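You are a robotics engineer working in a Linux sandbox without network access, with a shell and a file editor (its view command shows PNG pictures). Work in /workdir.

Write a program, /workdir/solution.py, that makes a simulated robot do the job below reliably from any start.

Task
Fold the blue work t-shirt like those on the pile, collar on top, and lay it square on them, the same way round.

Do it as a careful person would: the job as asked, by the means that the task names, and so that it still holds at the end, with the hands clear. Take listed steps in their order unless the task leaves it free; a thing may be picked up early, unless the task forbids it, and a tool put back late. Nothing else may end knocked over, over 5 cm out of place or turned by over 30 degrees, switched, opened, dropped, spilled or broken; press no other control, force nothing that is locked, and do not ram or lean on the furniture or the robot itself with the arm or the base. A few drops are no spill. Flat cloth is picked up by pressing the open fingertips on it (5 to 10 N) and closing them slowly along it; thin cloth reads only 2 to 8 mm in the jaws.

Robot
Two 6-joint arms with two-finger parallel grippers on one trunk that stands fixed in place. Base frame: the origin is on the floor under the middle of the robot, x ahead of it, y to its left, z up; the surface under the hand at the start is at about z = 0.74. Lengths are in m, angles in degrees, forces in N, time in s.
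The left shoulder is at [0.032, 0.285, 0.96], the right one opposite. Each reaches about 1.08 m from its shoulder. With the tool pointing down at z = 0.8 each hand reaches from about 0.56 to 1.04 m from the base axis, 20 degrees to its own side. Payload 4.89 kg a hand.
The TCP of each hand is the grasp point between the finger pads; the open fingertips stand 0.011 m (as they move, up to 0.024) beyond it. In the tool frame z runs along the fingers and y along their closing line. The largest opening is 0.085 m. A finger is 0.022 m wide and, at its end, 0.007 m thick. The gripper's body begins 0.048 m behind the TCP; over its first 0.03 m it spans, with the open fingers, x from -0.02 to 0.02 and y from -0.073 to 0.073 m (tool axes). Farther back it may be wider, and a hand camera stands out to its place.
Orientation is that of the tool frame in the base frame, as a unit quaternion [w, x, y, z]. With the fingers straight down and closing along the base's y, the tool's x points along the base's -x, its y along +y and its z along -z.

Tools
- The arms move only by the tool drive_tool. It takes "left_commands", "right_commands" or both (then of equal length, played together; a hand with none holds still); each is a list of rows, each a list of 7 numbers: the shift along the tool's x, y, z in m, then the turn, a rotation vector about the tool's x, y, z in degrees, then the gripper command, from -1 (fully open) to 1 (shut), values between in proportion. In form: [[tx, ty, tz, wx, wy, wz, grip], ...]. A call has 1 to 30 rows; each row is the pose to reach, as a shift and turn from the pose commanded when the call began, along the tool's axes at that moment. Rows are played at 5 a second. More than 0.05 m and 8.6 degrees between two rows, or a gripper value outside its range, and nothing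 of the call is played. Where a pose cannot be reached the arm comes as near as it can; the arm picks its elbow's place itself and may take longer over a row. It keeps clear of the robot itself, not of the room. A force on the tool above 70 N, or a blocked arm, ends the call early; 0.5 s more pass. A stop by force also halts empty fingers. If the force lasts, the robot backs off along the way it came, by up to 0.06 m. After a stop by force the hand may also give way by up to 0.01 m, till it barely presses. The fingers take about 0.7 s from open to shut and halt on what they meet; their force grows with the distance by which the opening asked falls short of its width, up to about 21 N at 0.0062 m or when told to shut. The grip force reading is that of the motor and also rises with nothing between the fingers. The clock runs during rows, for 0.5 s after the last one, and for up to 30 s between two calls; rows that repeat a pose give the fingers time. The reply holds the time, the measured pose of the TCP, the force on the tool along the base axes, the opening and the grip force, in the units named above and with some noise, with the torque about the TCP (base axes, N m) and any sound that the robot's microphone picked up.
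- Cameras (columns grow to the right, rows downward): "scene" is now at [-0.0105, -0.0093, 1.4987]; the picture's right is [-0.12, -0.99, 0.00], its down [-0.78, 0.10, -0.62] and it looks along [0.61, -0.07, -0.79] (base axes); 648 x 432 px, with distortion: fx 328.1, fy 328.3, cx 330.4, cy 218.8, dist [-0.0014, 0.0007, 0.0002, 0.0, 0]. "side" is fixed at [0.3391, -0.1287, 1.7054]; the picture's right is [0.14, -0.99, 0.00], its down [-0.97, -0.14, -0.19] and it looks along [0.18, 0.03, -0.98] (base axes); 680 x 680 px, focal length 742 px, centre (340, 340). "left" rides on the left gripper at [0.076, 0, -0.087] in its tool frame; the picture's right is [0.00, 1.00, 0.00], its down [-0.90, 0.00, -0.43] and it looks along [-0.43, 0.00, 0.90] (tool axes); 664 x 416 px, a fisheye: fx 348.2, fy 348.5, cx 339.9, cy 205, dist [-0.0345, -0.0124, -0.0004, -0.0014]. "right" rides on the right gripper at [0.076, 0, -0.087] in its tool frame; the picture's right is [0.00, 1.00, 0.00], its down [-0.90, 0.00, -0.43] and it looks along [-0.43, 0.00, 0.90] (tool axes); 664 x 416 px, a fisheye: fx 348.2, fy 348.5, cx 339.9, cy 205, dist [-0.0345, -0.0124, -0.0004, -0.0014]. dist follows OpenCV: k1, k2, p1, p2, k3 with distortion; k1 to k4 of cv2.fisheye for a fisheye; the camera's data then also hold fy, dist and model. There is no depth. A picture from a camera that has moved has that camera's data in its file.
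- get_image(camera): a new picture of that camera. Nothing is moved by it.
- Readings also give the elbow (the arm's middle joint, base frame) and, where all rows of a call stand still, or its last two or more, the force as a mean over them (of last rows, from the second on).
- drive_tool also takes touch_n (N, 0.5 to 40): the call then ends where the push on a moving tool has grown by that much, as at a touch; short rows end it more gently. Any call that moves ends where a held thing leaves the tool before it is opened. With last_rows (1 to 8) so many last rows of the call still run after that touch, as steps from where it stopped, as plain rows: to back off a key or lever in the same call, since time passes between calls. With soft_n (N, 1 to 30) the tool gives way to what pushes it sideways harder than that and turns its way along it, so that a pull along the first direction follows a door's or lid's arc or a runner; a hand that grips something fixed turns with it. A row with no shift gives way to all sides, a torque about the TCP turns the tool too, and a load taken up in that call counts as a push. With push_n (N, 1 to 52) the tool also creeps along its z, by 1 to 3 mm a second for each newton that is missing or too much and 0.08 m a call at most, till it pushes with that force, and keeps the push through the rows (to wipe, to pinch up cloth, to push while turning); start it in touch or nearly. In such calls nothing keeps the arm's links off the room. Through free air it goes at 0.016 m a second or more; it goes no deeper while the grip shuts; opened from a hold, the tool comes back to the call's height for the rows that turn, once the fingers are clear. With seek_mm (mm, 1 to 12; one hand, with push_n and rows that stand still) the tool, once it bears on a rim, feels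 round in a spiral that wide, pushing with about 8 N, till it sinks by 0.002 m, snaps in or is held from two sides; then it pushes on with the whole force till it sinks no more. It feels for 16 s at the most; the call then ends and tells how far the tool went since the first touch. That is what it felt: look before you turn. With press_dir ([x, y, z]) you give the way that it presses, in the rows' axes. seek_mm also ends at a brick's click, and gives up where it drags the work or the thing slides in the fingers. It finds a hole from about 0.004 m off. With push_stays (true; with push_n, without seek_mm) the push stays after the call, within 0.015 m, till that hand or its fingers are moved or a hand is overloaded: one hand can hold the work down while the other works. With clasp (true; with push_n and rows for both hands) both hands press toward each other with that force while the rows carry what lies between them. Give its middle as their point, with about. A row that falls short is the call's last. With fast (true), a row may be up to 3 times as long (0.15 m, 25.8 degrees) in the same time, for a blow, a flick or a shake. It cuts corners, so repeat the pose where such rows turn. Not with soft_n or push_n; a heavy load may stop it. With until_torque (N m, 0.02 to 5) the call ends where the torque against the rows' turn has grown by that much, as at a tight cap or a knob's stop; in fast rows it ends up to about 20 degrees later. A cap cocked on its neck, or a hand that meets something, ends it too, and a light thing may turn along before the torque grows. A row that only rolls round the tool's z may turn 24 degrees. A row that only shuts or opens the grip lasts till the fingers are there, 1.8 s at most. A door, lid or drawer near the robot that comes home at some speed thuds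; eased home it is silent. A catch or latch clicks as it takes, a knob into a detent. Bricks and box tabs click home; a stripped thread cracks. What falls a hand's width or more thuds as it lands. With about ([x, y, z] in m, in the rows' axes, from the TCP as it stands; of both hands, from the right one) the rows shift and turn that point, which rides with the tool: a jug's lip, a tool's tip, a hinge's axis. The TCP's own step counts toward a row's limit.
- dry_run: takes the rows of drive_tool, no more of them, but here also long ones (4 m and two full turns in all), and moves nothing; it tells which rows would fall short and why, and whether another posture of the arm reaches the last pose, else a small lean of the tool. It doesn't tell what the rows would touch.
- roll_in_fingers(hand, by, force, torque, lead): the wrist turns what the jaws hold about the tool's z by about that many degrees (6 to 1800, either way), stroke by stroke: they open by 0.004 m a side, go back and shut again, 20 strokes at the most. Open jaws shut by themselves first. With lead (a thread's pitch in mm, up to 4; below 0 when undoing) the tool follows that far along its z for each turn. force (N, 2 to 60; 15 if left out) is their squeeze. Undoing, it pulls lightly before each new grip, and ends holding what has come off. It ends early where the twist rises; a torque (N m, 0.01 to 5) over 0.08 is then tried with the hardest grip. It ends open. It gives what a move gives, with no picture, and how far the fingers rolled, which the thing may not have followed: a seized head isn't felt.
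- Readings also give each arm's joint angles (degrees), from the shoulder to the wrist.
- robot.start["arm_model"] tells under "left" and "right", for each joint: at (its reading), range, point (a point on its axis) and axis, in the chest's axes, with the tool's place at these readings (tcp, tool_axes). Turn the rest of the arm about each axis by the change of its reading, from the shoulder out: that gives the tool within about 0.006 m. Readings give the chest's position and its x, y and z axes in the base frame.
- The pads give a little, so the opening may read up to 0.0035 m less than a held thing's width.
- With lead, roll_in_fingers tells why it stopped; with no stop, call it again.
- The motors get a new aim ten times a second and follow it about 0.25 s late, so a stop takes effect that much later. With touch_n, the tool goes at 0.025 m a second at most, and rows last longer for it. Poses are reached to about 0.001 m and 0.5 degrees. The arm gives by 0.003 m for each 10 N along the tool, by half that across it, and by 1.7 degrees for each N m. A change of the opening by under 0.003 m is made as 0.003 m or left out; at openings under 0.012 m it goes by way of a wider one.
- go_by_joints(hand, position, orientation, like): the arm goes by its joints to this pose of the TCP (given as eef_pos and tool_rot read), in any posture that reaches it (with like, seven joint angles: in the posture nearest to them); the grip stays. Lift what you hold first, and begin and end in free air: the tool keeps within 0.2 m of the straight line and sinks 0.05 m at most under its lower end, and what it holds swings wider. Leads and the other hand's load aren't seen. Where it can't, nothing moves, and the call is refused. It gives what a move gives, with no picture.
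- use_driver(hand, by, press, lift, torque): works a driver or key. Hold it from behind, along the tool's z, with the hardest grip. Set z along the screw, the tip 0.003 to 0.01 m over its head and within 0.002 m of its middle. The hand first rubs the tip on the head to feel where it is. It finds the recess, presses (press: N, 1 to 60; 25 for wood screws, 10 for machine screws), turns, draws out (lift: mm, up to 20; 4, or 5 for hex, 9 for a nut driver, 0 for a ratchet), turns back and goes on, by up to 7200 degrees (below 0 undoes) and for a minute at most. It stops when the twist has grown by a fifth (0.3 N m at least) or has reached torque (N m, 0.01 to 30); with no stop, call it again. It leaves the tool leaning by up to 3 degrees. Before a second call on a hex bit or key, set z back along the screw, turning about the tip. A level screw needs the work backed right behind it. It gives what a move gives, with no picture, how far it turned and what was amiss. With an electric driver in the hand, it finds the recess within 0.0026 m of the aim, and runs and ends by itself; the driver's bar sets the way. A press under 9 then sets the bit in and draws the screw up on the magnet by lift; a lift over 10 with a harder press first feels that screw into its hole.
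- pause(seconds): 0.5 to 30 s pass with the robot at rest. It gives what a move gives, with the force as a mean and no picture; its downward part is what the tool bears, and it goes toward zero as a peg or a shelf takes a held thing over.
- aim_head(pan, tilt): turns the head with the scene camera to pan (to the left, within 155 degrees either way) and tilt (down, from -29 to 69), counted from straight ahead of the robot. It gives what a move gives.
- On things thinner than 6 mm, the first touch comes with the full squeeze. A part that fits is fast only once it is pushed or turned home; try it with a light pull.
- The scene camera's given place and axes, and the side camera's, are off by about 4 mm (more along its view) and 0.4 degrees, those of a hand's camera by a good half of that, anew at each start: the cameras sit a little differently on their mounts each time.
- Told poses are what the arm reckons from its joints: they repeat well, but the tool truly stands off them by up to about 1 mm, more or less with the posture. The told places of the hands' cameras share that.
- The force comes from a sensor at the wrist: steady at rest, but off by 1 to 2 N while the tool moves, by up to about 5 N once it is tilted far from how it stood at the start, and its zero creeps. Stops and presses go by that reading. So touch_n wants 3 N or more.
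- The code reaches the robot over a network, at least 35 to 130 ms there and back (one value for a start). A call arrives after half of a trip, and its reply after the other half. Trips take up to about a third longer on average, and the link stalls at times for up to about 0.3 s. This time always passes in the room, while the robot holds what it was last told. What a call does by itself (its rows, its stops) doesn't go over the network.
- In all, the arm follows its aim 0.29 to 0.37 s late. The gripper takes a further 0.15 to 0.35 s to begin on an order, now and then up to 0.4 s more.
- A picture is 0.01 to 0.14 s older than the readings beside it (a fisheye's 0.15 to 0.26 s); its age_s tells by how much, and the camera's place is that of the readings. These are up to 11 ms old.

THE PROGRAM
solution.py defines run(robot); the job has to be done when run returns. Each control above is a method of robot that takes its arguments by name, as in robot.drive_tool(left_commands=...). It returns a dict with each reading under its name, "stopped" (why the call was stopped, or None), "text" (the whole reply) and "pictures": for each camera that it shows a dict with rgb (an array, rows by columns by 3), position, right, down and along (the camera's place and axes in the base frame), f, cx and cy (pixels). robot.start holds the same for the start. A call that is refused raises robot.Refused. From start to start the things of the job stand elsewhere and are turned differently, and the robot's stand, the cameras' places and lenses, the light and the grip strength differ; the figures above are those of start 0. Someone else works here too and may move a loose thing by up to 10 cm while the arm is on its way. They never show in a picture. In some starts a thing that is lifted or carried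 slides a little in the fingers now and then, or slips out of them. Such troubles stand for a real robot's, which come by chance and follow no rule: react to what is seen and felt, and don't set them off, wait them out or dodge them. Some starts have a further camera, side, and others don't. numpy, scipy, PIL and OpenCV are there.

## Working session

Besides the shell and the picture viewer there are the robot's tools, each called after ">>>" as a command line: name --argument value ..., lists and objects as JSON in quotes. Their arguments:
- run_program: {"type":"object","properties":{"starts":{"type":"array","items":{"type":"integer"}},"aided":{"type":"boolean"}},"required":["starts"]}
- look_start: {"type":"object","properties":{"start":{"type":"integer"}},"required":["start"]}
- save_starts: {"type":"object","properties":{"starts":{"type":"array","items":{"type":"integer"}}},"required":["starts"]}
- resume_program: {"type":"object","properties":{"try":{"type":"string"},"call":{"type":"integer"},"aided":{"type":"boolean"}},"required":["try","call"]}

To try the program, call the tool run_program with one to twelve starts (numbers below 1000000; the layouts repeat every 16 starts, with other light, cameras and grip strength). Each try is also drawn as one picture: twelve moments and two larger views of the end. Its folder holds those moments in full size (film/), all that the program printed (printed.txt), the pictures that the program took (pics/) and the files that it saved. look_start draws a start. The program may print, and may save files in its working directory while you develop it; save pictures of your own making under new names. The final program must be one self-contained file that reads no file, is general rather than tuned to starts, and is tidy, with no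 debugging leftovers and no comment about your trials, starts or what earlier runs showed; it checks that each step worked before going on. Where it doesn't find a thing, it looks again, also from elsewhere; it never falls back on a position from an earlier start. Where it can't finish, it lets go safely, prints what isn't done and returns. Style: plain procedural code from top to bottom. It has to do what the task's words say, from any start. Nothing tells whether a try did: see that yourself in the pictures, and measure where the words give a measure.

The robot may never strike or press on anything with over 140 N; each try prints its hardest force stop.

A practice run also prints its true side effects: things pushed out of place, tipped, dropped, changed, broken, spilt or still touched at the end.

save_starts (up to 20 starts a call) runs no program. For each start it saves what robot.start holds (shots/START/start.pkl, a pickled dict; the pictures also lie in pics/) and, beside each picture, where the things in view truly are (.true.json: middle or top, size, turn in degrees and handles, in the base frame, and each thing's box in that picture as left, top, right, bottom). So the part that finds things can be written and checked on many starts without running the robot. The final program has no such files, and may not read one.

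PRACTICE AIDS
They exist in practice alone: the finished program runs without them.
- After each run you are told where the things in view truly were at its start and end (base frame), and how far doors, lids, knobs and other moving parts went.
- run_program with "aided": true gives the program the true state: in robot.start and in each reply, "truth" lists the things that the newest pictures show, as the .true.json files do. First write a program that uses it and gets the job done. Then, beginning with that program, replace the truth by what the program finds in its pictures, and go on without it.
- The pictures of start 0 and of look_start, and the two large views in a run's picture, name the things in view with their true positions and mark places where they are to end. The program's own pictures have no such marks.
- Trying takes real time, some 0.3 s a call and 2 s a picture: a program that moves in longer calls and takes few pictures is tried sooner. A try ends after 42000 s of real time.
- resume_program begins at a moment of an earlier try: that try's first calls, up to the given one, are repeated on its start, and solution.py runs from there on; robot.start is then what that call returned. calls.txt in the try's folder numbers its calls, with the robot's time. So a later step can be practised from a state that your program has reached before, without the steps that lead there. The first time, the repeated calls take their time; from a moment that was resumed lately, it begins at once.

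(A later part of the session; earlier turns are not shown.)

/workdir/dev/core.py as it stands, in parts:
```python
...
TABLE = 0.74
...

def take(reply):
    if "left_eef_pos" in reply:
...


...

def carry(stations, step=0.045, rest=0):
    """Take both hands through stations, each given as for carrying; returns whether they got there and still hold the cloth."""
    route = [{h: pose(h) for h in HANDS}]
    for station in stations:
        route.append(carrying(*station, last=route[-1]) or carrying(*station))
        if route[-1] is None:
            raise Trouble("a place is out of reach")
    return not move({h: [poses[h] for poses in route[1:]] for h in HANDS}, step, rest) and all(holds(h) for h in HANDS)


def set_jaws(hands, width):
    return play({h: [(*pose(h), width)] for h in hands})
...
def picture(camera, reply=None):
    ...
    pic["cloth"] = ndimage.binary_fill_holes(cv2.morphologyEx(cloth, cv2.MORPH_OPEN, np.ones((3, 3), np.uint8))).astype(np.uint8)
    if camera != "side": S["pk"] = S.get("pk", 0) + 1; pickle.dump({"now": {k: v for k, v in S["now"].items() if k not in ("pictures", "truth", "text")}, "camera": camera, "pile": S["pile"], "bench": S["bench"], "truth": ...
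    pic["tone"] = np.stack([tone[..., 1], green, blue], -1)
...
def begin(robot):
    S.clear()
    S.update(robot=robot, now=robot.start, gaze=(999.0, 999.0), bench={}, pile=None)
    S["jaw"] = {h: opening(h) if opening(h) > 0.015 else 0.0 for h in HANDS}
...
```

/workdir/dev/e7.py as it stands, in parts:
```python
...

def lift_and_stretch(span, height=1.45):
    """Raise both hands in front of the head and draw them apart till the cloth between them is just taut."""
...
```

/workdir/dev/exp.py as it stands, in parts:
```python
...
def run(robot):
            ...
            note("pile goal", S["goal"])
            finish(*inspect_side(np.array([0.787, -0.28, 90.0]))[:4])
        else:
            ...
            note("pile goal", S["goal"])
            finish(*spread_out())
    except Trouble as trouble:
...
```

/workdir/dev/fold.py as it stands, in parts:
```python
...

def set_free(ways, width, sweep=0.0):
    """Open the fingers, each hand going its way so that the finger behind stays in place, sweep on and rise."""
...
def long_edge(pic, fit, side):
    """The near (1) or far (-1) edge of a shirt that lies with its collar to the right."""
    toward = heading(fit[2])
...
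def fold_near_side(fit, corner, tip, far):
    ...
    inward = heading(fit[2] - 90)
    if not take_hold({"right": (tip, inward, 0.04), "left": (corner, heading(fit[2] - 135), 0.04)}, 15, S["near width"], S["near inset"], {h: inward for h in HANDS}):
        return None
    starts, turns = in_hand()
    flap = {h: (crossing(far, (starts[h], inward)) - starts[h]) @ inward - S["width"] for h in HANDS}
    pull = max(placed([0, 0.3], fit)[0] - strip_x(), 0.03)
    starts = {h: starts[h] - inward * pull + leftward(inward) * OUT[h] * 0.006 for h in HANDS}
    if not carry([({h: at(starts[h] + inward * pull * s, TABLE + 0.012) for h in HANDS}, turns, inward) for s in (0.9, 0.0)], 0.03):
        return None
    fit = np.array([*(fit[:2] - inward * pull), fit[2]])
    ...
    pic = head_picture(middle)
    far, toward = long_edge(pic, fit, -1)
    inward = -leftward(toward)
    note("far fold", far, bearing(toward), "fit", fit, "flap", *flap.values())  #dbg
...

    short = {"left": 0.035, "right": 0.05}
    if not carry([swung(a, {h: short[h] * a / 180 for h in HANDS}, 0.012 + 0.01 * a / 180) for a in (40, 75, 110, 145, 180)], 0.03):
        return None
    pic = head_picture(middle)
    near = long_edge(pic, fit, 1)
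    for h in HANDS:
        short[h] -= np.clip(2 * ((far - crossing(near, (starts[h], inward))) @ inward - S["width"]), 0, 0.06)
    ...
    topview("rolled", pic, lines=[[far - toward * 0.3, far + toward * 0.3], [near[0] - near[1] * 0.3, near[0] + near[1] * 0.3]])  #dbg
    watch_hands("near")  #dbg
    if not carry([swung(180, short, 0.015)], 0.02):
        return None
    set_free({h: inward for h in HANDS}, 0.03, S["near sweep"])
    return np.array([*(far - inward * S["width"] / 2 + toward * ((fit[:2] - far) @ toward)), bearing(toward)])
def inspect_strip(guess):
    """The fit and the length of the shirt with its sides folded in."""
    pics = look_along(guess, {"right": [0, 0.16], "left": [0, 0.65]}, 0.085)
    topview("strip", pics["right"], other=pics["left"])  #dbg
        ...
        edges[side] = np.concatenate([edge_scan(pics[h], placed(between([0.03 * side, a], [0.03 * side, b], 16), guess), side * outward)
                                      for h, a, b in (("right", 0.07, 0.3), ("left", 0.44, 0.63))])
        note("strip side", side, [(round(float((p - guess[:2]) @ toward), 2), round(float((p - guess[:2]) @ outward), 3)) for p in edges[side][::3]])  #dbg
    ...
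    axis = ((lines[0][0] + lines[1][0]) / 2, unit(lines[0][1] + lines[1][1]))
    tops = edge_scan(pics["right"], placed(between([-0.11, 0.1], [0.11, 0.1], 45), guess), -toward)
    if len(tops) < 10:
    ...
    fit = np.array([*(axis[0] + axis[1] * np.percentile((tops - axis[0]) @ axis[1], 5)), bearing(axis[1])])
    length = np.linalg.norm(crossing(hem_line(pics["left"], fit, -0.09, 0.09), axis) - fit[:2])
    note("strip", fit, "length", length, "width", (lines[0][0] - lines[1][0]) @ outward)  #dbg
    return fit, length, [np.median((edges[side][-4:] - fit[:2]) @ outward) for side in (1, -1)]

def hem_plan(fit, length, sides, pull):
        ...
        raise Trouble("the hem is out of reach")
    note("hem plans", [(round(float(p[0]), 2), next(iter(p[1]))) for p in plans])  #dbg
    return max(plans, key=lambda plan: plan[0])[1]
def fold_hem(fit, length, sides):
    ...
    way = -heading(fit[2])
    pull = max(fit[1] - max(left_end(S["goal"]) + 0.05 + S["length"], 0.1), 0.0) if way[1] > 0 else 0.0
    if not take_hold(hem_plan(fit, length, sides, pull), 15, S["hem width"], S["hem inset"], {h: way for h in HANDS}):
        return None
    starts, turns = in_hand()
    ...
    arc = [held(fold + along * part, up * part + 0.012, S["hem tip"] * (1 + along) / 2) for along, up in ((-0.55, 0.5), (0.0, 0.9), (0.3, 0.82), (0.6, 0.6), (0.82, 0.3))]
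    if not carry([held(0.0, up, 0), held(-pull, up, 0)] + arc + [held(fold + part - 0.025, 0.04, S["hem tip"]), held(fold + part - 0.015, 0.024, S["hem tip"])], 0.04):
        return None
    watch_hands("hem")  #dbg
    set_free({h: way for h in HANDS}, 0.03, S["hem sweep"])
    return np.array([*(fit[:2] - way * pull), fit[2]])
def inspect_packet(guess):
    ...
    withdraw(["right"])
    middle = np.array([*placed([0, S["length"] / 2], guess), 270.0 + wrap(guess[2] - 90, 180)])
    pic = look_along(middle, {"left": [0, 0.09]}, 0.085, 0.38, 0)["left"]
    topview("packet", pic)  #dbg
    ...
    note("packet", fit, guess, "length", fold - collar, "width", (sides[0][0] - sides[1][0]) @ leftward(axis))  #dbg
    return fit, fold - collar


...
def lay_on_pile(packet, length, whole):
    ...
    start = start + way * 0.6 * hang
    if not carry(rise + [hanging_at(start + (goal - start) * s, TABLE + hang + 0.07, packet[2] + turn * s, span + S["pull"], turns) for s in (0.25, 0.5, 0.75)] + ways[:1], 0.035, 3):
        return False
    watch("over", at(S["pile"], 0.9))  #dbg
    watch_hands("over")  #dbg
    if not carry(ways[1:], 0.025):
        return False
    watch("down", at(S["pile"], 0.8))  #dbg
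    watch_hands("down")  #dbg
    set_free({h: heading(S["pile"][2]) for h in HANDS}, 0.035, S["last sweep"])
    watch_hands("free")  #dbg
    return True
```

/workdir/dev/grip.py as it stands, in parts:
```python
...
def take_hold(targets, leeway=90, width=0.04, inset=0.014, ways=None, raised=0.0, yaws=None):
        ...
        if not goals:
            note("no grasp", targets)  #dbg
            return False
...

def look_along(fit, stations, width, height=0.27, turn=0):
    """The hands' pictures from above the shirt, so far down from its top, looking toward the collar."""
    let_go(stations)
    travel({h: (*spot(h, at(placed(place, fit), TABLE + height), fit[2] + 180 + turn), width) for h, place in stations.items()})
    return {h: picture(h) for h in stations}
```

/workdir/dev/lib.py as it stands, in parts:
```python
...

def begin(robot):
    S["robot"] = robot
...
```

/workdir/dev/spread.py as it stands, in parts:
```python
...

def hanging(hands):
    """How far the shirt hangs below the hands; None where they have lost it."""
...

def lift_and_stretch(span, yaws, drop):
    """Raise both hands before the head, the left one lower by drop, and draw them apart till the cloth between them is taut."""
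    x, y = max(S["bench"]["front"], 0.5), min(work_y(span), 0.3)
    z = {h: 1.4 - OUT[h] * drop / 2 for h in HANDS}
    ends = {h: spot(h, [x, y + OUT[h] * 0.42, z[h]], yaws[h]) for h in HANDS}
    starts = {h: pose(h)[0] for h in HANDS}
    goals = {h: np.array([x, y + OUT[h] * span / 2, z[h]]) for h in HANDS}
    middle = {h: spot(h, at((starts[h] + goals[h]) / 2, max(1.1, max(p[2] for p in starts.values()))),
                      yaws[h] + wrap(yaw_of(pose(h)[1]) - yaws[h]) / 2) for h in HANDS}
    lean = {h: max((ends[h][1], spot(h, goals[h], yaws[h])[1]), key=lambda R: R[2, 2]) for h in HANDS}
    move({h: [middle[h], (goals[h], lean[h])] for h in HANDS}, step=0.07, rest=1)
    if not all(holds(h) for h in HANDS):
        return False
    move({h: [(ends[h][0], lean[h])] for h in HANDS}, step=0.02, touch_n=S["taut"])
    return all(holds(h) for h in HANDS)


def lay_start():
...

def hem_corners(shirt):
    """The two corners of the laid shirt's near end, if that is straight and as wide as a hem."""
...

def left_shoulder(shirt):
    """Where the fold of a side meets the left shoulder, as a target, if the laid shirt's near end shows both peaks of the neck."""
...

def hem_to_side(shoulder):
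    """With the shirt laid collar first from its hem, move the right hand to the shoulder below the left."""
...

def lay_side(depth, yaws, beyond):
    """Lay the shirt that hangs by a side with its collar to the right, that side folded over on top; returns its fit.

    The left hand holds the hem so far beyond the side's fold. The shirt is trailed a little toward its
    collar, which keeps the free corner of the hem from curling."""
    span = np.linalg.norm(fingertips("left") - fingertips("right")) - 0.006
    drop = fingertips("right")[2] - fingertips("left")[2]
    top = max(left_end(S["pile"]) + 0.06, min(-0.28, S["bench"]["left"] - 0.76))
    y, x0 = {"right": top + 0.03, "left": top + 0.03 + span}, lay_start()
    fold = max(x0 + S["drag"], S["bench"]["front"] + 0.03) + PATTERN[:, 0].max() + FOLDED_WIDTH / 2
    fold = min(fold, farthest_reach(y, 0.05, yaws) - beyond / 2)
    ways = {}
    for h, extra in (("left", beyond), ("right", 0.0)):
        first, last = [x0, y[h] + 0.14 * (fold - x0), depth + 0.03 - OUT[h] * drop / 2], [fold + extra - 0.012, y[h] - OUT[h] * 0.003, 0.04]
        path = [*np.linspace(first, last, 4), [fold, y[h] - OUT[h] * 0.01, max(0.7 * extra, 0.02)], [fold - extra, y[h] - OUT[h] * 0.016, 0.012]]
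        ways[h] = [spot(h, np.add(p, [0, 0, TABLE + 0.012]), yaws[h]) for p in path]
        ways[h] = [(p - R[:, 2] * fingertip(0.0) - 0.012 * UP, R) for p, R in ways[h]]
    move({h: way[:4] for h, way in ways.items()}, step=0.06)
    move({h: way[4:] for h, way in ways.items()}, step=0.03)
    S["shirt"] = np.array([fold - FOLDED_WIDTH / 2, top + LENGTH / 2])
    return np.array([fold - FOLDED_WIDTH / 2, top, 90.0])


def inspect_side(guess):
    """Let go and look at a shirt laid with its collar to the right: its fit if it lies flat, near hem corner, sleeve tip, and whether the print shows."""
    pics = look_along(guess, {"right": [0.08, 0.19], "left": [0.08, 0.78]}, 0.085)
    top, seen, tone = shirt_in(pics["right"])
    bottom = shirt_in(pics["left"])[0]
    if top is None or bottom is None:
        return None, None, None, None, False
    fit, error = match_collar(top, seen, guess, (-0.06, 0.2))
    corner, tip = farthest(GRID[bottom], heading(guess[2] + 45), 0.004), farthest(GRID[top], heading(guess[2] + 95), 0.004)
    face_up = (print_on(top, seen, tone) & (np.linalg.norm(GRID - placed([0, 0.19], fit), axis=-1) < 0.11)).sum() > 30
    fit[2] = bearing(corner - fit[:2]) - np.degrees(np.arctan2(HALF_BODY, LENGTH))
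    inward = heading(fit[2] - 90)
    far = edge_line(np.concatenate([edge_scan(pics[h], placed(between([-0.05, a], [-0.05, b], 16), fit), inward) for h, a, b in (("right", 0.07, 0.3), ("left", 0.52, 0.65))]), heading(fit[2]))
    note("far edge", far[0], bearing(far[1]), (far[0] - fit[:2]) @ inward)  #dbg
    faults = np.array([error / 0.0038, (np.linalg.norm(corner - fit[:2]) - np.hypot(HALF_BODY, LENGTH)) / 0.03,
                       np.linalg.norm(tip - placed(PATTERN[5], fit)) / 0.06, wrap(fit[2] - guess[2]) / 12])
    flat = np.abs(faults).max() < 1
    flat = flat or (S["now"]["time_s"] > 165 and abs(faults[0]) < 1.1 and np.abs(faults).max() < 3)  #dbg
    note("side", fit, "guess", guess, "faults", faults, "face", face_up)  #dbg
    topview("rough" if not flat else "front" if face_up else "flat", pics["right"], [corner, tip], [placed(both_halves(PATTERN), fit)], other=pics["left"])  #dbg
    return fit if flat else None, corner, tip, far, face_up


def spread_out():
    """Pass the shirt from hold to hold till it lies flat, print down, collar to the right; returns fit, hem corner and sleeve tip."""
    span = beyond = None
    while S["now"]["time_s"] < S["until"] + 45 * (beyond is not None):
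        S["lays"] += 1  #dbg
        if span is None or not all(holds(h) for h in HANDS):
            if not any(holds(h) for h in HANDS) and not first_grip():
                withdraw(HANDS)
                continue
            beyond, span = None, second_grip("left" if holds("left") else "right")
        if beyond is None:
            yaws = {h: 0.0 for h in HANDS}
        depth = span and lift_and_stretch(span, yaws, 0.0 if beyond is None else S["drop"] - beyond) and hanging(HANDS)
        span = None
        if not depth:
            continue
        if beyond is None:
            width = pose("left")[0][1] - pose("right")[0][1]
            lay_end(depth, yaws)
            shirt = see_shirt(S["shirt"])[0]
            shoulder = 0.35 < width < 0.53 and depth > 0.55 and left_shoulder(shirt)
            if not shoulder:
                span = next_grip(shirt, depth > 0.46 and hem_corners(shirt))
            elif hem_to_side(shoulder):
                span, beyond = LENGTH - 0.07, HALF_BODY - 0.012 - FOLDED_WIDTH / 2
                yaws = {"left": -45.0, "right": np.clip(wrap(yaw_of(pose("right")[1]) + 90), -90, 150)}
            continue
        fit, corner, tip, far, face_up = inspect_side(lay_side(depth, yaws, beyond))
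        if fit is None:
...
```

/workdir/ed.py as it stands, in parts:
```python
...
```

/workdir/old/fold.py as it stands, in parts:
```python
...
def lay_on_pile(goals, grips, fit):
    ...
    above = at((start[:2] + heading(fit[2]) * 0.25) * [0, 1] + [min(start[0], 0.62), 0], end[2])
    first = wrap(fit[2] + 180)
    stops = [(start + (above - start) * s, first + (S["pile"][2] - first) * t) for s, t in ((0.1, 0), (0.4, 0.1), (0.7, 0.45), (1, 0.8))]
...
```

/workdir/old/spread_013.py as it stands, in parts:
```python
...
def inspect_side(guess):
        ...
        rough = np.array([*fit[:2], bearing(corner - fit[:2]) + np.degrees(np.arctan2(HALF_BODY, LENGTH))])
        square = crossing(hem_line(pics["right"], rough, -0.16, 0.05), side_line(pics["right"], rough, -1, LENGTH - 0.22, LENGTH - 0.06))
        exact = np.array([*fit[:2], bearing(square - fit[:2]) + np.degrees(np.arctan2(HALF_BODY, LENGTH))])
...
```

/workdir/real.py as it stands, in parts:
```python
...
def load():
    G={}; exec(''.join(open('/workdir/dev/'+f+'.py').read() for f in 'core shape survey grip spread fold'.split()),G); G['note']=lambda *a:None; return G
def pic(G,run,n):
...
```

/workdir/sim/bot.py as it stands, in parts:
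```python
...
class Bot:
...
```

```bash
cd /workdir && cat > /tmp/e.py <<'E'
import sys; sys.path.insert(0,'/workdir')
from ed import sub, swap
c,sh,sv,g,sp,f=['dev/%s.py'%n for n in 'core shape survey grip spread fold'.split()]
swap(c,'clearance','')
sub(c,'''"pos": pic["position"]}''','''"pos": pic["position"], "piletruth": S.get("piletruth"), "pic": {**reply["pictures"][camera], "rgb": cv2.imencode(".png", pic["rgb"])[1]}}''')
sub(c,'''S = {}

''','''TIME_LIMIT = 2000
S = {}

''')
sub(c,'''gaze=(999.0, 999.0), bench={}, pile=None)''','''gaze=(999.0, 999.0), bench={}, pile=None, home=None, tried=[])''')
sub(c,'''def begin(robot):''','''def time_left():
    return S["now"]["time_s"] < S["until"]


def begin(robot):''')

swap(sp,'lift_and_stretch','''
def lift_and_stretch(span, yaws, drop):
    """Raise both hands before the head, the right one lower by drop, and draw them apart till the cloth between them is taut."""
    x, y = max(S["bench"]["front"], 0.5), min(work_y(span), 0.3)
    z = {h: 1.4 + OUT[h] * drop / 2 for h in HANDS}
    ends = {h: spot(h, [x, y + OUT[h] * 0.42, z[h]], yaws[h]) for h in HANDS}
    starts = {h: pose(h)[0] for h in HANDS}
    goals = {h: np.array([x, y + OUT[h] * span / 2, z[h]]) for h in HANDS}
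    middle = {h: spot(h, at((starts[h] + goals[h]) / 2, max(1.1, max(p[2] for p in starts.values()))),
                      yaws[h] + wrap(yaw_of(pose(h)[1]) - yaws[h]) / 2) for h in HANDS}
    lean = {h: max((ends[h][1], spot(h, goals[h], yaws[h])[1]), key=lambda R: R[2, 2]) for h in HANDS}
    move({h: [middle[h], (goals[h], lean[h])] for h in HANDS}, step=0.07, rest=1)
    if not both_hold():
        return False
    move({h: [(ends[h][0], lean[h])] for h in HANDS}, step=0.02, touch_n=S["taut"])
    return both_hold()
''')
sub(c,'''def take(reply):''','''def both_hold():
    return all(holds(h) for h in HANDS)


def take(reply):''')
sub(c,'''step, rest) and all(holds(h) for h in HANDS)''','''step, rest) and both_hold()''')
swap(sp,'lay_end','''
def lay_end(depth):
    """Lower the lower part of the hanging shirt on the bench and trail it some way, so that its end lies open."""
    span = pose("left")[0][1] - pose("right")[0][1] - 0.015
    middle = work_y(max(span + 0.06, 0.66))
    y = {h: middle + OUT[h] * span / 2 for h in HANDS}
    x0, end = lay_start(), max(S["bench"]["front"] + 0.09, 0.42)
    x1 = min(farthest_reach(y, 0.25, AHEAD), end + depth - 0.05)
    height = float(np.clip(1.15 * depth - 0.92 * (x1 - end), 0.07, 0.4))
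    stations = np.linspace([x0, depth + 0.03], [x1, height], 4)
    move({h: [spot(h, [x, y[h], TABLE + up]) for x, up in stations] for h in HANDS}, step=0.06)
    S["shirt"] = np.array([end + 0.15, middle])
''')
sub(sp,'''def hanging(hands):''','''AHEAD = {"left": 0.0, "right": 0.0}


def hanging(hands):''')
swap(sp,'hem_corners','''
def hem_corners(shirt, seen, depth):
    """The two corners of the laid shirt's near end, if that is straight and wide enough to be the hem.

    The side below the newer hold lies open; the other may be tucked under, which will do for the left one."""
    points = GRID[shirt]
    points = points[points[:, 0] < points[:, 0].min() + 0.17]
    left, right = (farthest(points, heading(a), 0.004) for a in (135, -135))
    along, width = unit(right - left), np.linalg.norm(right - left)
    edge = (outline(shirt) - left) @ np.array([along, leftward(along)]).T
    edge = edge[(edge[:, 0] > 0.03) & (edge[:, 0] < width - 0.03) & (edge[:, 1] < 0.1)]
    if len(edge) < 10 or not 0.31 < width < 0.51 or depth < 0.46:
        return None
    rough = np.abs(edge[:, 1] - np.polyval(np.polyfit(*edge.T, 2), edge[:, 0])).max()
    note("hem?", width, rough, np.abs(edge[:, 1]).max(), along, S["newer"], grown(~seen, 4)[cell_of(left)])  #dbg
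    if rough > 0.013 or np.abs(edge[:, 1]).max() > 0.056 or abs(along[0]) > 0.34:
        return None
    if width < 0.43 and grown(~seen, 4)[cell_of(left)]:
        return right - along * min(width + 0.05, 0.43), right
    return (left, right) if width > 0.43 or (S["newer"] == "right" and depth > 0.51) else None
''')
swap(sp,'left_shoulder','')
swap(sp,'hem_to_side','''
def hem_to_side(shirt):
    """With the shirt laid collar first from its hem, move the left hand to the shoulder below the right."""
    edge = outline(shirt)
    peak = farthest(edge, heading(-168), 0.002)
    shoulder = edge[(np.abs(np.linalg.norm(edge - peak, axis=1) - 0.085) + (edge[:, 1] > peak[1])).argmin()]
    topview("collar", S["dbgpic"], [peak, shoulder])  #dbg
    if shoulder[0] - peak[0] > 0.07 or not 0.07 < peak[1] - pose("right")[0][1] < 0.26:
        note("no shoulder", peak, shoulder)  #dbg
        return False
    x = max(pose("right")[0][0] - 0.13, shoulder[0] + 0.27)
    move({h: [spot(h, [x, pose(h)[0][1] - 0.01 * OUT[h], TABLE + 0.08])] for h in HANDS}, step=0.06)
    let_go(["left"])
    move({"right": [spot("right", pose("right")[0] + [-0.02, -0.1, 0.03])],
          "left": [spot("left", pose("left")[0] + [-0.06, 0, 0.08])]}, step=0.06)
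    return take_hold({"left": (shoulder, leftward(unit(shoulder - peak)), 0)}, 60)


def find_side():
    """Pass the shirt from hold to hold till the right hand has a corner of the hem and the left the shoulder of that side."""
    span = hem = None
    while time_left():
        S["lays"] += 1  #dbg
        if span is None or not both_hold():
            if not any(holds(h) for h in HANDS) and not first_grip():
                withdraw(HANDS)
                continue
            hem, span = None, second_grip("left" if holds("left") else "right")
        depth = span and lift_and_stretch(span, AHEAD, 0.0) and hanging(HANDS)
        span = None
        if not depth:
            continue
        by_hem = hem and depth > 0.55 and 0.3 < pose("left")[0][1] - pose("right")[0][1] < 0.53
        lay_end(depth)
        shirt, seen, _ = see_shirt(S["shirt"])
        if by_hem and both_hold() and hem_to_side(shirt):
            return
        if both_hold():
            hem = hem_corners(shirt, seen, depth)
            span = next_grip(shirt, hem)
    raise Trouble("the shirt could not be opened up")
''')
swap(sp,'lay_side','''
def lay_side(depth, yaws, beyond):
    """Lay the shirt that hangs by a side with its collar to the left, that side folded over on top; returns its fit.

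    The right hand holds the hem so far beyond the side's fold. The shirt is trailed a little toward its
    collar, which keeps the free corner of the hem from curling."""
    span = np.linalg.norm(fingertips("left") - fingertips("right")) - 0.006
    drop = fingertips("left")[2] - fingertips("right")[2]
    top = max(left_end(S["pile"]) + 0.11 + LENGTH, min(0.3, S["bench"]["left"] - 0.08))
    y, x0 = {"left": top - 0.03, "right": top - 0.03 - span}, lay_start()
    fold = max(x0 + S["drag"], S["bench"]["front"] + 0.03) + PATTERN[:, 0].max() + FOLDED_WIDTH / 2
    fold = min(fold, farthest_reach(y, 0.05, yaws) - beyond / 2)
    ways = {}
    for h, extra in (("left", 0.0), ("right", beyond)):
        first, last = [x0, y[h] - 0.14 * (fold - x0), depth + 0.03 + OUT[h] * drop / 2], [fold + extra - 0.012, y[h] - OUT[h] * 0.003, 0.04]
        path = [*np.linspace(first, last, 4), [fold, y[h] - OUT[h] * 0.01, max(0.7 * extra, 0.02)], [fold - extra, y[h] - OUT[h] * 0.016, 0.012]]
        ways[h] = [spot(h, np.add(p, [0, 0, TABLE + 0.012]), yaws[h]) for p in path]
        ways[h] = [(p - R[:, 2] * fingertip(0.0) - 0.012 * UP, R) for p, R in ways[h]]
    move({h: way[:4] for h, way in ways.items()}, step=0.06)
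    move({h: way[4:] for h, way in ways.items()}, step=0.03)
    S["shirt"] = np.array([fold - FOLDED_WIDTH / 2, top - LENGTH / 2])
    return np.array([fold - FOLDED_WIDTH / 2, top, -90.0])
''')
swap(sp,'inspect_side','''
def inspect_side(guess):
    """Let go and look at a shirt laid with its collar to the left.

    Returns its fit, the near corner of the hem, the near sleeve's tip, the far fold, whether the print shows,
    and how far it is from lying flat, 1 being what will just do."""
    pics = look_along(guess, {"left": [-0.08, 0.19], "right": [-0.08, 0.78]}, 0.085)
    top, seen, tone = shirt_in(pics["left"])
    bottom = shirt_in(pics["right"])[0]
    if top is None or bottom is None:
        raise Trouble("the shirt did not come to lie open")
    fit, error = match_collar(top, seen, guess, (-0.2, 0.06))
    corner, tip = farthest(GRID[bottom], heading(guess[2] - 45), 0.004), farthest(GRID[top], heading(guess[2] - 95), 0.004)
    face_up = (print_on(top, seen, tone) & (np.linalg.norm(GRID - placed([0, 0.19], fit), axis=-1) < 0.11)).sum() > 30
    fit[2] = bearing(corner - fit[:2]) + np.degrees(np.arctan2(HALF_BODY, LENGTH))
    inward = heading(fit[2] + 90)
    far = np.concatenate([edge_scan(pics[h], placed(between([0.05, a], [0.05, b], 16), fit), inward) for h, a, b in (("left", 0.07, 0.3), ("right", 0.52, 0.65))])
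    faults = np.array([(error - 0.0025) / 0.0012, (np.linalg.norm(corner - fit[:2]) - np.hypot(HALF_BODY, LENGTH)) / 0.03,
                       np.linalg.norm(tip - placed(PATTERN[5] * [-1, 1], fit)) / 0.045, wrap(fit[2] - guess[2]) / 10,
                       np.abs((far - fit[:2]) @ inward - FOLDED_WIDTH / 2).max(initial=0) / S["far tol"]])
    faults[0], faults[4] = max(faults[0], 0), min(faults[4], 2)
    note("far", (far[::3] - fit[:2]) @ inward)  #dbg
    note("side", fit, "guess", guess, "faults", faults, "face", face_up, error)  #dbg
    topview("rough" if np.abs(faults).max() > 1 else "front" if face_up else "flat", pics["left"], [corner, tip], [placed(both_halves(PATTERN), fit)], other=pics["right"])  #dbg
    return fit, corner, tip, far, face_up, np.abs(faults).max()
''')
swap(sp,'spread_out','''
def spread_out():
    """Bring the shirt to lie flat, print down, collar to the left and the far side folded in.

    Lifting it by the line of the near side's fold and laying it again turns it over, folds that side and smooths it."""
    while True:
        find_side()
        span, beyond = LENGTH - 0.07, HALF_BODY - 0.012 - FOLDED_WIDTH / 2
        yaws = {"left": np.clip(wrap(yaw_of(pose("left")[1]) - 90), -150, 90), "right": 45.0}
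        for lay in range(7):
            S["lays"] += 1  #dbg
            depth = lift_and_stretch(span, yaws, S["drop"] - beyond) and hanging(HANDS)
            if not depth:
                break
            fit, corner, tip, far, face_up, fault = inspect_side(lay_side(depth, yaws, beyond))
            if lay and fault < 1 and not face_up:
                return fit, corner, tip, edge_line(far, heading(fit[2]))
            if S["now"]["time_s"] > S["until"] + 80: raise Trouble("no time")  #dbg
            if fault > 2.3:
                withdraw(HANDS)
                take_hold({"left": (tip, heading(0), ANY_TIP)})
                break
            if not take_hold({"left": (placed([-FOLDED_WIDTH / 2 - 0.005, top_edge(FOLDED_WIDTH / 2)], fit), heading(fit[2] - 20), 0),
                              "right": (placed([-FOLDED_WIDTH / 2, LENGTH], fit), -heading(fit[2]), 0)}, 45):
                break
            span, beyond = np.linalg.norm(fingertips("left") - fingertips("right")), 0.0
            yaws = {h: yaw_of(pose(h)[1]) for h in HANDS}
''')

swap(f,'set_free','''
def set_free(way, width, sweep, sink=0.0):
    """Open the fingers so that those behind stay in place, sweep the cloth's end open along the way, sinking a little, and rise."""
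    steps = [(0.5, 0, 0), (1, 0, 0), (1, 0, 0)] + [(1, s * sweep, -sink * min(1.5 * s, 1)) for s in np.linspace(0, 1, int(sweep / 0.025) + 3)[1:]]
    paths = {h: [] for h in HANDS}
    for h in HANDS:
        tip, R = fingertips(h), pose(h)[1]
        for s, on, up in steps + [(1, sweep, 0.012), (1, sweep, 0.05)]:
            place = tip + at(way * (s * width / 2 + on), up)
            R = next(turn for turn in (leaned(h, place - R[:, 2] * fingertip(width), R), R) if turn is not None)
            paths[h].append((place - R[:, 2] * fingertip(s * width) + UP * s * width / 2 * abs(R[2, 1]), R, s * width))
    move(paths)
''')
sub(f,'''"""The near (1) or far (-1) edge of a shirt that lies with its collar to the right."""''','''"""The far (1) or near (-1) edge of the shirt."""''')
sub(f,'''    inward = heading(fit[2] - 90)
    if not take_hold({"right": (tip, inward, 0.04), "left": (corner, heading(fit[2] - 135), 0.04)}, 15, S["near width"], S["near inset"], {h: inward for h in HANDS}):
        return None''','''    inward = heading(fit[2] + 90)
    if not take_hold({"left": (tip, inward, 0.04), "right": (corner, heading(fit[2] + 135), 0.04)}, 15, S["near width"], S["near inset"], {h: inward for h in HANDS}):
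        raise Trouble("the near side could not be taken")''')
sub(f,'''    if not carry([({h: at(starts[h] + inward * pull * s, TABLE + 0.012) for h in HANDS}, turns, inward) for s in (0.9, 0.0)], 0.03):
        return None''','''    carry([({h: at(starts[h] + inward * pull * s, TABLE + 0.012) for h in HANDS}, turns, inward) for s in (0.9, 0.0)], 0.03)''')
sub(f,'''long_edge(pic, fit, -1)
    inward = -leftward(toward)''','''long_edge(pic, fit, 1)
    inward = leftward(toward)''')
sub(f,'''    short = {"left": 0.035, "right": 0.05}
    if not carry([swung(a, {h: short[h] * a / 180 for h in HANDS}, 0.012 + 0.01 * a / 180) for a in (40, 75, 110, 145, 180)], 0.03):
        return None
    pic = head_picture(middle)
    near = long_edge(pic, fit, 1)''','''    short = {"left": 0.05, "right": 0.035}
    carry([swung(a, {h: short[h] * a / 180 for h in HANDS}, 0.012 + 0.01 * a / 180) for a in (40, 75, 110, 145, 180)], 0.03)
    pic = head_picture(middle)
    near = long_edge(pic, fit, -1)''')
sub(f,'''    watch_hands("near")  #dbg
    if not carry([swung(180, short, 0.015)], 0.02):
        return None
    set_free({h: inward for h in HANDS}, 0.03, S["near sweep"])''','''    carry([swung(180, short, 0.015)], 0.02)
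    set_free(inward, 0.03, S["near sweep"])''')
sub(f,'''{"right": [0, 0.16], "left": [0, 0.65]}''','''{"left": [0, 0.16], "right": [0, 0.65]}''')
sub(f,'''(("right", 0.07, 0.3), ("left", 0.44, 0.63))''','''(("left", 0.07, 0.3), ("right", 0.44, 0.63))''')
sub(f,'''tops = edge_scan(pics["right"]''','''tops = edge_scan(pics["left"]''')
sub(f,'''hem_line(pics["left"]''','''hem_line(pics["right"]''')
sub(f,'''    return fit, length, [np.median((edges''','''    halves = np.abs((np.concatenate(list(edges.values())) - fit[:2]) @ leftward(axis[1]))
    note("halves", np.percentile(halves, [0, 10, 50, 90, 100]))  #dbg
    if np.percentile(np.abs(halves - FOLDED_WIDTH / 2), 90) > S["strip tol"] or abs(length - LENGTH) > 0.035:
        raise Trouble("the sides do not lie folded in evenly")
    return fit, length, [np.median((edges''')
sub(f,'''left_end(S["goal"]) + 0.05 + S["length"], 0.1), 0.0) if way[1] > 0 else 0.0''','''left_end(pile_in_reach(S["pile"])) + 0.06 + S["length"], 0.1), 0.0)''')
sub(f,'''S["hem inset"], {h: way for h in HANDS}):
        return None''','''S["hem inset"], {h: way for h in HANDS}):
        raise Trouble("the hem could not be taken")''')
sub(f,'''    if not carry([held(0.0, up, 0), held(-pull, up, 0)] + arc + [held(fold + part - 0.025, 0.04, S["hem tip"]), held(fold + part - 0.015, 0.024, S["hem tip"])], 0.04):
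        return None
    watch_hands("hem")  #dbg
    set_free({h: way for h in HANDS}, 0.03, S["hem sweep"])''','''    carry([held(0.0, up, 0), held(-pull, up, 0)] + arc + [held(fold + part - 0.025, 0.04, S["hem tip"]), held(fold + part - 0.015, 0.024, S["hem tip"])], 0.04)
    watch_hands("hem")  #dbg
    set_free(way, 0.03, S["hem sweep"])''')
sub(f,'''    middle = np.array([*placed([0, S["length"] / 2], guess), 270.0 + wrap(guess[2] - 90, 180)])
    pic = look_along(middle, {"left": [0, 0.09]}, 0.085, 0.38, 0)["left"]''','''    pic = look_along(guess, {"left": [0, 0.275]}, 0.085, 0.38)["left"]''')
sub(f,'''    return fit, fold - collar
''','''    if abs(fold - collar - S["length"] - 0.005) > S["packet tol"] or abs((sides[0][0] - sides[1][0]) @ leftward(axis) - FOLDED_WIDTH) > S["packet tol"]:
        raise Trouble("the folded shirt is not of the pile's size")
    return fit, fold - collar
''')
sub(g,'''def look_along(fit, stations, width, height=0.27, turn=0):''','''def look_along(fit, stations, width, height=0.27):''')
sub(g,'''fit[2] + 180 + turn)''','''fit[2] + 180)''')
swap(c,'carry','''
def carry(stations, step=0.045, rest=0):
    """Take both hands through stations, each given as for carrying; they have to get there and still hold the cloth."""
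    route = [{h: pose(h) for h in HANDS}]
    for station in stations:
        route.append(carrying(*station, last=route[-1]) or carrying(*station))
        if route[-1] is None:
            raise Trouble("a place is out of reach")
    if move({h: [poses[h] for poses in route[1:]] for h in HANDS}, step, rest) or not both_hold():
        raise Trouble("the cloth was lost on the way")
''')
sub(f,'''for h in HANDS}):
        return False
    starts, turns = in_hand()
    start, span''','''for h in HANDS}):
        raise Trouble("the folded shirt could not be taken")
    starts, turns = in_hand()
    start, span''')
s=open(f).read(); i=s.index('    if not carry(rise + ')
open(f,'w').write(s[:i]+'''    carry(rise + [hanging_at(start + (goal - start) * s, TABLE + hang + 0.07, packet[2] + turn * s, span + S["pull"], turns) for s in (0.25, 0.5, 0.75)] + ways[:1], 0.035, 3)
    watch("over", at(S["pile"], 0.9))  #dbg
    S["stacked"] = True
    carry(ways[1:], 0.025)
    watch_hands("down")  #dbg
    set_free(heading(S["pile"][2]), 0.035, S["last sweep"], S["last sink"])
    watch_hands("free")  #dbg


def top_view(z):
    """The outline of the pile and the cells of the print on top of it, across and along the pile from its middle."""
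    pic = above_pile(S["pile"])
    save("pile", pic["rgb"][..., ::-1])  #dbg
    steps = np.arange(-0.28, 0.28, 0.002)
    places = np.stack(np.meshgrid(steps, steps, indexing="ij"), -1)
    cloth, seen, tone = lookup(pic, level(placed(places, S["pile"]), z))
    found = blobs(cloth, 5000)
    if not found:
        raise Trouble("the pile is not in sight")
    return places[found[0]], places[print_on(found[0], seen, tone)]


def inspect_stack(before):
    """Check that nothing juts out over the pile and that the print lies where that of the shirt below did."""
    cloth, light = top_view(PILE_TOP + 0.012)
    jut = (np.abs(cloth).max(0) - [FOLDED_WIDTH / 2, FOLDED_LENGTH / 2]).max()
    note("stack", cloth.min(0), cloth.max(0), "print", len(light), len(before), np.median(light, 0) if len(light) else 0, np.median(before, 0))  #dbg
    if jut > S["jut tol"] or len(light) < 0.6 * len(before) or np.abs(np.median(light, 0) - np.median(before, 0)).max() > S["jut tol"]:
        raise Trouble("the shirt does not lie square on the pile")
''')
open('dev/exp.py','w').write('''

def settings():  #dbg
    S.update(lays=0, until=330, first="right", taut=4.0, drag=0.14, drop=0.1, width=0.276, length=0.37, pull=0.008, lean=55, under=0.025)  #dbg
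    S.update({"near width": 0.03, "near inset": 0.02, "near arc": 0.6, "near tip": 30, "near sweep": 0.04,  #dbg
              "hem side": 0.028, "hem width": 0.03, "hem inset": 0.018, "hem tip": 20, "hem sweep": 0.04,  #dbg
              "last width": 0.084, "last side": 0.116, "last raised": 0.003, "last tip": 10, "last up": 0.016, "last sweep": 0.1, "last sink": 0.008, "last short": 0.004,  #dbg
              "far tol": 0.025, "strip tol": 0.025, "packet tol": 0.03, "jut tol": 0.03,  #dbg
              "last yaw": {"left": 90, "right": 90}})  #dbg


# ---------------------------------------------------------------- the job

def fold_and_stack():
    """One go at the whole job, from a shirt that lies anyhow on the bench."""
    strip, whole, sides = inspect_strip(fold_near_side(*spread_out()))
    stack(*inspect_packet(fold_hem(strip, whole, sides)), whole)


def stack(packet, length, whole):
    S["pile"] = measure_pile(S["pile"])
    if S["home"] is None:
        S["home"] = S["pile"]
    goal = pile_in_reach(S["pile"])
    note("pile goal", goal)  #dbg
    if goal[1] > S["pile"][1]:
        slide_pile(goal, 0)
    before = top_view(PILE_TOP)[1]
    lay_on_pile(packet, length, whole)
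    withdraw(["left"])
    inspect_stack(before)


def put_down():
    """Bring a shirt that is still held, or that lies on the pile, back to the free part of the bench."""
    if S["stacked"] and not any(holds(h) for h in HANDS):
        withdraw(HANDS)
        for place in ([0, 0], [0.08, -0.12], [-0.08, -0.12]):
            goals = grasp_turns({"right": (placed(place, S["pile"]), heading(0))}, 90)
            if goals and not holds("right") and not hover(goals, 0.045):
                pinch(goals, 0.04, {"right": np.zeros(2)}, PILE_TOP - TABLE + 0.003)
    S["stacked"] = False
    hand = next((h for h in HANDS if holds(h)), None)
    if hand:
        let_go([OTHER[hand]])
        travel({OTHER[hand]: park(OTHER[hand])})
        S["shirt"] = np.array([strip_x() + 0.05, work_y(0.6)])
        move({hand: [spot(hand, at(xy, TABLE + up)) for xy, up in ((pose(hand)[0], 0.6), (S["shirt"], 0.7), (S["shirt"], 0.12))]})
        withdraw([hand])


def return_pile():
    """Push the pile back to where it stood."""
    for _ in range(2):
        if S["home"] is not None and abs((S["home"] - S["pile"])[:2] @ leftward(heading(S["home"][2]))) > 0.025:
            withdraw(["left"])
            slide_pile(S["home"], 40)


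def goes_well(step):
    """Do a step; says what went wrong with it, if anything did."""
    try:
        step()
    except (Trouble, S["robot"].Refused) as trouble:
        print("Trouble:", trouble)
        note("TROUBLE", trouble)  #dbg
        return False
    return True


def find_things():
    S["shirt"] = survey()


def run(robot):
    begin(robot)
    settings()  #dbg
    if not goes_well(find_things):
        print("Not done: the shirt is neither folded nor on the pile.")
        return
    done = goes_well(fold_and_stack)
    while not done and time_left():
        goes_well(put_down)
        goes_well(return_pile)
        withdraw(HANDS)
        done = goes_well(fold_and_stack)
    if any(holds(h) for h in HANDS):
        goes_well(put_down)
    if not goes_well(return_pile):
        print("Not done: the pile may not be back in its place.")
    withdraw(HANDS)
    watch("end", at(S["pile"], TABLE))  #dbg
    print("The shirt lies folded on the pile." if done else "Not done: the shirt does not lie neatly folded on the pile.")
''')
sub(c,'home=None, tried=[])','home=None, stacked=False, tried=[])')
E
python3 /tmp/e.py && python3 build.py core shape survey grip spread fold exp && sed -n 120,200p sim/bot.py
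```

```text
unused: ['TIME_LIMIT']
        Hh,W=c['rgb'].shape[:2]
        if ('rays',camera) not in s.cams: s.cams['rays',camera]=G['rays']({**c,'right':[1,0,0],'down':[0,1,0],'along':[0,0,1]},*np.meshgrid(np.arange(W,dtype=float),np.arange(Hh,dtype=float))).astype('f4')
        d=s.cams['rays',camera]@np.array([c['right'],c['down'],c['along']],'f4'); o=c['position']; dz=np.minimum(d[...,2],-1e-3)
        hit=lambda z:(o[0]+(z-o[2])/dz*d[...,0],o[1]+(z-o[2])/dz*d[...,1])
        im=np.zeros((Hh,W,3),'u1'); im[:]=(90,90,85); x,y=hit(T); b=s.bench; on=(x>b['front'])&(x<b['back'])&(y<b['left'])&(y>b['right'])
        im[on]=(150,145,115); zb=np.where(on,dz/(T-0.002-o[2]),0).astype('f4'); a=np.radians(s.pile[2])
        for z in (0.745,0.76,0.775):
            x,y=hit(z); x=x-s.pile[0]; y=y-s.pile[1]; u,v=x*np.cos(a)+y*np.sin(a),y*np.cos(a)-x*np.sin(a)
            m=(u>-0.186)&(np.abs(v)<0.143); m[m]=u[m]<0.186-np.interp(np.abs(v[m]),*PATTERN[:6].T)
            im[m]=TEX[((0.186-u[m])*1000).astype(int),(350-v[m]*1000).astype(int)] if z>0.77 else BLUE; zb[m]=dz[m]/(z-o[2])
        u,v,_=G['project'](c,s.c.X); rel=s.c.X-o; s.c.draw(im,u,v,np.where(rel@c['along']>0.25*np.linalg.norm(rel,axis=1),1/np.linalg.norm(rel,axis=1),0),zb)
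        told['rgb']=im; s.idle(0.2)
        return s.reply({camera:told})
    def snap(s,label,centre=None,size=1.0,px=330,kind='top'):
        s.film.append((s.c.view((s.c.X.min(0)+s.c.X.max(0))[:2 if kind=='top' else 3]/2 if centre is None else np.array(centre),size,px,kind),f'{s.seed} {label} {s.t:.0f}'))
def hook(G,name,before=None,after=None):
    f=G[name]
    def g(*a,**k):
        if before: before(*a)
        r=f(*a,**k)
        if after: after(r,*a)
        return r
    G[name]=g
def batch(fn,seeds,cols=6,path='/workdir/v/m0.png'):
    import multiprocessing as mp
    cv2.setNumThreads(1)
    with mp.get_context('fork').Pool(2) as pool: out=pool.map(fn,seeds,1)
    ims=[];lab=[]
    for film,text in out:
        print(text); film=film[:cols] if cols>0 else film
        if cols>0 and film: film=film+[(film[0][0]*0,'')]*(cols-len(film))
        ims+=[f[0] for f in film]; lab+=[f[1] for f in film]
    if ims: sheet(ims,abs(cols),path,lab)
    return out
def prepare(seed,**par):
    os.makedirs(f'/tmp/s{seed}',exist_ok=True); os.chdir(f'/tmp/s{seed}'); os.system('rm -f *')
    G=load(); b=Bot(G,seed,**par); S=G['S']; G['watch']=lambda *a,**k:None
    def survey(): S['pile']=b.pile.copy(); S['bench']=dict(b.bench); return b.c.X.mean(0)[:2].astype(float)
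    G['survey']=survey
    return G,b,S
def score(b,pile=None):
    """size and edge errors of the folded shirt against the pile (cm), fill of its box, height"""
    c=b.c; pile=b.pile if pile is None else pile; a=np.radians(pile[2]); d=c.X[:,:2]-pile[:2]; u,v=d@[np.cos(a),np.sin(a)],d@[-np.sin(a),np.cos(a)]
    im=c.view(pile[:2],0.6,300,bg=(0,0,0)); o=c.e['OUT'][:90000].reshape(300,300,4); m=o[...,3]!=0; box=cv2.minAreaRect(np.argwhere(m).astype('f4'))
    n=c.point((0,0.025))[:2]-pile[:2]
    return f"far {100*(u.max()-.186):+.1f} near {100*(-u.min()-.186):+.1f} left {100*(v.max()-.143):+.1f} right {100*(-v.min()-.143):+.1f} neck {100*(n@[-np.sin(a),np.cos(a)]):+.1f} fill {m.sum()/np.prod(box[1]):.2f} front {(o[...,3]<0).sum()/m.sum():.2f} top {100*(c.X[:,2].max()-0.779):.1f}"
```

```bash
cd /workdir/sim && cat > r5.py <<'E'
from bot import *
import traceback
def one(seed):
    G,b,S=prepare(seed); t0=time.time(); G['print']=lambda *a:None
    def spread():
        G['withdraw'](G['HANDS']); top=max(G['left_end'](S['pile'])+0.11+0.675,min(0.3,S['bench']['left']-0.08)); S['until']=0
        S.update({'strip tol':1,'packet tol':1})
        if len(sys.argv)>1 and '=' in sys.argv[1]: S.update(eval(sys.argv[1].replace('=',':')))
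        c=b.c; a,d=c.U[:,0].copy(),c.U[:,1]; z=np.full(len(a),T+0.0013); h=0.14; a=-a
        m=a>h; z[m]+=0.003; a[m]=2*h-a[m]
        x=max(G['lay_start']()+0.14,S['bench']['front']+0.03)+0.372; c.X[:,0]=x+a; c.X[:,1]=top-d; c.X[:,2]=z; c.V[:]=0; c.still=0; b.idle(1); S['shirt']=np.array([x,top-0.3])
        r=G['inspect_side'](np.array([x,top,-90.]))
        return r[0],r[1],r[2],G['edge_line'](r[3],np.array([0,-1.]))
    G['spread_out']=spread
    for n in ('inspect_strip','inspect_packet',): hook(G,n,before=lambda *a,n=n:b.snap(n,size=0.75,px=200))
    try: G['run'](b)
    except Exception: b.warn.insert(0,traceback.format_exc()[-400:])
    tr=[l[:130].strip() for l in open('log.txt') if l.startswith(('TROUBLE','pile goal','hem [','hem plans','packet','no grasp','travel','stack'))]
    b.snap('end',b.pile[:2],0.75,200); b.film+=b.film[-1:]*3; return b.film[:3],f'{seed} t={b.t:.0f} real={time.time()-t0:.0f} {score(b)} home {(b.pile-b.home).round(3)} {b.warn[:2]} {tr}'
batch(one,[int(a) for a in sys.argv[1:] if '=' not in a],-9)
E
export OMP_NUM_THREADS=1 OPENBLAS_NUM_THREADS=1; timeout 570 python3 r5.py 0 1 3 6 7 8 9 10 14
```

```text
0 t=3 real=0 far -0.3 near -1.2 left +50.6 right -36.5 neck +59.7 fill 0.48 front 1.00 top 7.3 home [0. 0. 0.] [' top=max(G[\'left_end\'](S[\'pile\'])+0.11+0.675,min(0.3,S[\'bench\'][\'left\']-0.08)); S[\'until\']=0\n    ~~~~~~~~~~~~~^^^^^^^^^^^^\n  File "<solution>", line 767, in withdraw\n  File "<solution>", line 272, in travel\n  File "<solution>", line 236, in move\n  File "<solution>", line 203, in play\n  File "<solution>", line 28, in note\nTypeError: one.<locals>.<lambda>() got an unexpected keyword argument \'file\'\n'] []
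1 t=3 real=1 far +22.7 near -20.8 left +41.4 right -31.3 neck +49.8 fill 0.59 front 0.42 top 8.8 home [0. 0. 0.] [' top=max(G[\'left_end\'](S[\'pile\'])+0.11+0.675,min(0.3,S[\'bench\'][\'left\']-0.08)); S[\'until\']=0\n    ~~~~~~~~~~~~~^^^^^^^^^^^^\n  File "<solution>", line 767, in withdraw\n  File "<solution>", line 272, in travel\n  File "<solution>", line 236, in move\n  File "<solution>", line 203, in play\n  File "<solution>", line 28, in note\nTypeError: one.<locals>.<lambda>() got an unexpected keyword argument \'file\'\n'] []
3 t=3 real=0 far +3.8 near +2.0 left +64.4 right -54.1 neck +51.3 fill nan front nan top 10.0 home [0. 0. 0.] [' top=max(G[\'left_end\'](S[\'pile\'])+0.11+0.675,min(0.3,S[\'bench\'][\'left\']-0.08)); S[\'until\']=0\n    ~~~~~~~~~~~~~^^^^^^^^^^^^\n  File "<solution>", line 767, in withdraw\n  File "<solution>", line 272, in travel\n  File "<solution>", line 236, in move\n  File "<solution>", line 203, in play\n  File "<solution>", line 28, in note\nTypeError: one.<locals>.<lambda>() got an unexpected keyword argument \'file\'\n'] []
6 t=3 real=1 far -6.0 near +7.0 left +53.7 right -41.8 neck +65.2 fill 0.67 front 0.95 top 16.2 home [0. 0. 0.] [' top=max(G[\'left_end\'](S[\'pile\'])+0.11+0.675,min(0.3,S[\'bench\'][\'left\']-0.08)); S[\'until\']=0\n    ~~~~~~~~~~~~~^^^^^^^^^^^^\n  File "<solution>", line 767, in withdraw\n  File "<solution>", line 272, in travel\n  File "<solution>", line 236, in move\n  File "<solution>", line 203, in play\n  File "<solution>", line 28, in note\nTypeError: one.<locals>.<lambda>() got an unexpected keyword argument \'file\'\n'] []
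7 t=3 real=0 far -10.5 near +10.8 left +49.9 right -39.0 neck +41.0 fill 0.66 front 0.12 top 9.3 home [0. 0. 0.] [' top=max(G[\'left_end\'](S[\'pile\'])+0.11+0.675,min(0.3,S[\'bench\'][\'left\']-0.08)); S[\'until\']=0\n    ~~~~~~~~~~~~~^^^^^^^^^^^^\n  File "<solution>", line 767, in withdraw\n  File "<solution>", line 272, in travel\n  File "<solution>", line 236, in move\n  File "<solution>", line 203, in play\n  File "<solution>", line 28, in note\nTypeError: one.<locals>.<lambda>() got an unexpected keyword argument \'file\'\n'] []
8 t=3 real=0 far +19.2 near -17.7 left +60.2 right -46.3 neck +37.0 fill nan front nan top 13.0 home [0. 0. 0.] [' top=max(G[\'left_end\'](S[\'pile\'])+0.11+0.675,min(0.3,S[\'bench\'][\'left\']-0.08)); S[\'until\']=0\n    ~~~~~~~~~~~~~^^^^^^^^^^^^\n  File "<solution>", line 767, in withdraw\n  File "<solution>", line 272, in travel\n  File "<solution>", line 236, in move\n  File "<solution>", line 203, in play\n  File "<solution>", line 28, in note\nTypeError: one.<locals>.<lambda>() got an unexpected keyword argument \'file\'\n'] []
9 t=3 real=1 far -15.6 near +20.6 left +55.8 right -44.7 neck +57.9 fill nan front nan top 9.6 home [0. 0. 0.] [' top=max(G[\'left_end\'](S[\'pile\'])+0.11+0.675,min(0.3,S[\'bench\'][\'left\']-0.08)); S[\'until\']=0\n    ~~~~~~~~~~~~~^^^^^^^^^^^^\n  File "<solution>", line 767, in withdraw\n  File "<solution>", line 272, in travel\n  File "<solution>", line 236, in move\n  File "<solution>", line 203, in play\n  File "<solution>", line 28, in note\nTypeError: one.<locals>.<lambda>() got an unexpected keyword argument \'file\'\n'] []
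10 t=3 real=0 far -5.1 near +8.8 left +43.5 right -39.2 neck +38.5 fill 0.59 front 0.94 top 12.7 home [0. 0. 0.] [' top=max(G[\'left_end\'](S[\'pile\'])+0.11+0.675,min(0.3,S[\'bench\'][\'left\']-0.08)); S[\'until\']=0\n    ~~~~~~~~~~~~~^^^^^^^^^^^^\n  File "<solution>", line 767, in withdraw\n  File "<solution>", line 272, in travel\n  File "<solution>", line 236, in move\n  File "<solution>", line 203, in play\n  File "<solution>", line 28, in note\nTypeError: one.<locals>.<lambda>() got an unexpected keyword argument \'file\'\n'] []
14 t=3 real=0 far +7.3 near -10.2 left +48.6 right -39.4 neck +57.5 fill 0.83 front 1.00 top 19.8 home [0. 0. 0.] [' top=max(G[\'left_end\'](S[\'pile\'])+0.11+0.675,min(0.3,S[\'bench\'][\'left\']-0.08)); S[\'until\']=0\n    ~~~~~~~~~~~~~^^^^^^^^^^^^\n  File "<solution>", line 767, in withdraw\n  File "<solution>", line 272, in travel\n  File "<solution>", line 236, in move\n  File "<solution>", line 203, in play\n  File "<solution>", line 28, in note\nTypeError: one.<locals>.<lambda>() got an unexpected keyword argument \'file\'\n'] []/workdir/sim/bot.py:165: RuntimeWarning: invalid value encountered in scalar divide
  return f"far {100*(u.max()-.186):+.1f} near {100*(-u.min()-.186):+.1f} left {100*(v.max()-.143):+.1f} right {100*(-v.min()-.143):+.1f} neck {100*(n@[-np.sin(a),np.cos(a)]):+.1f} fill {m.sum()/np.prod(box[1]):.2f} front {(o[...,3]<0).sum()/m.sum():.2f} top {100*(c.X[:,2].max()-0.779):.1f}"
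/workdir/sim/bot.py:165: RuntimeWarning: invalid value encountered in scalar divide
  return f"far {100*(u.max()-.186):+.1f} near {100*(-u.min()-.186):+.1f} left {100*(v.max()-.143):+.1f} right {100*(-v.min()-.143):+.1f} neck {100*(n@[-np.sin(a),np.cos(a)]):+.1f} fill {m.sum()/np.prod(box[1]):.2f} front {(o[...,3]<0).sum()/m.sum():.2f} top {100*(c.X[:,2].max()-0.779):.1f}"
```

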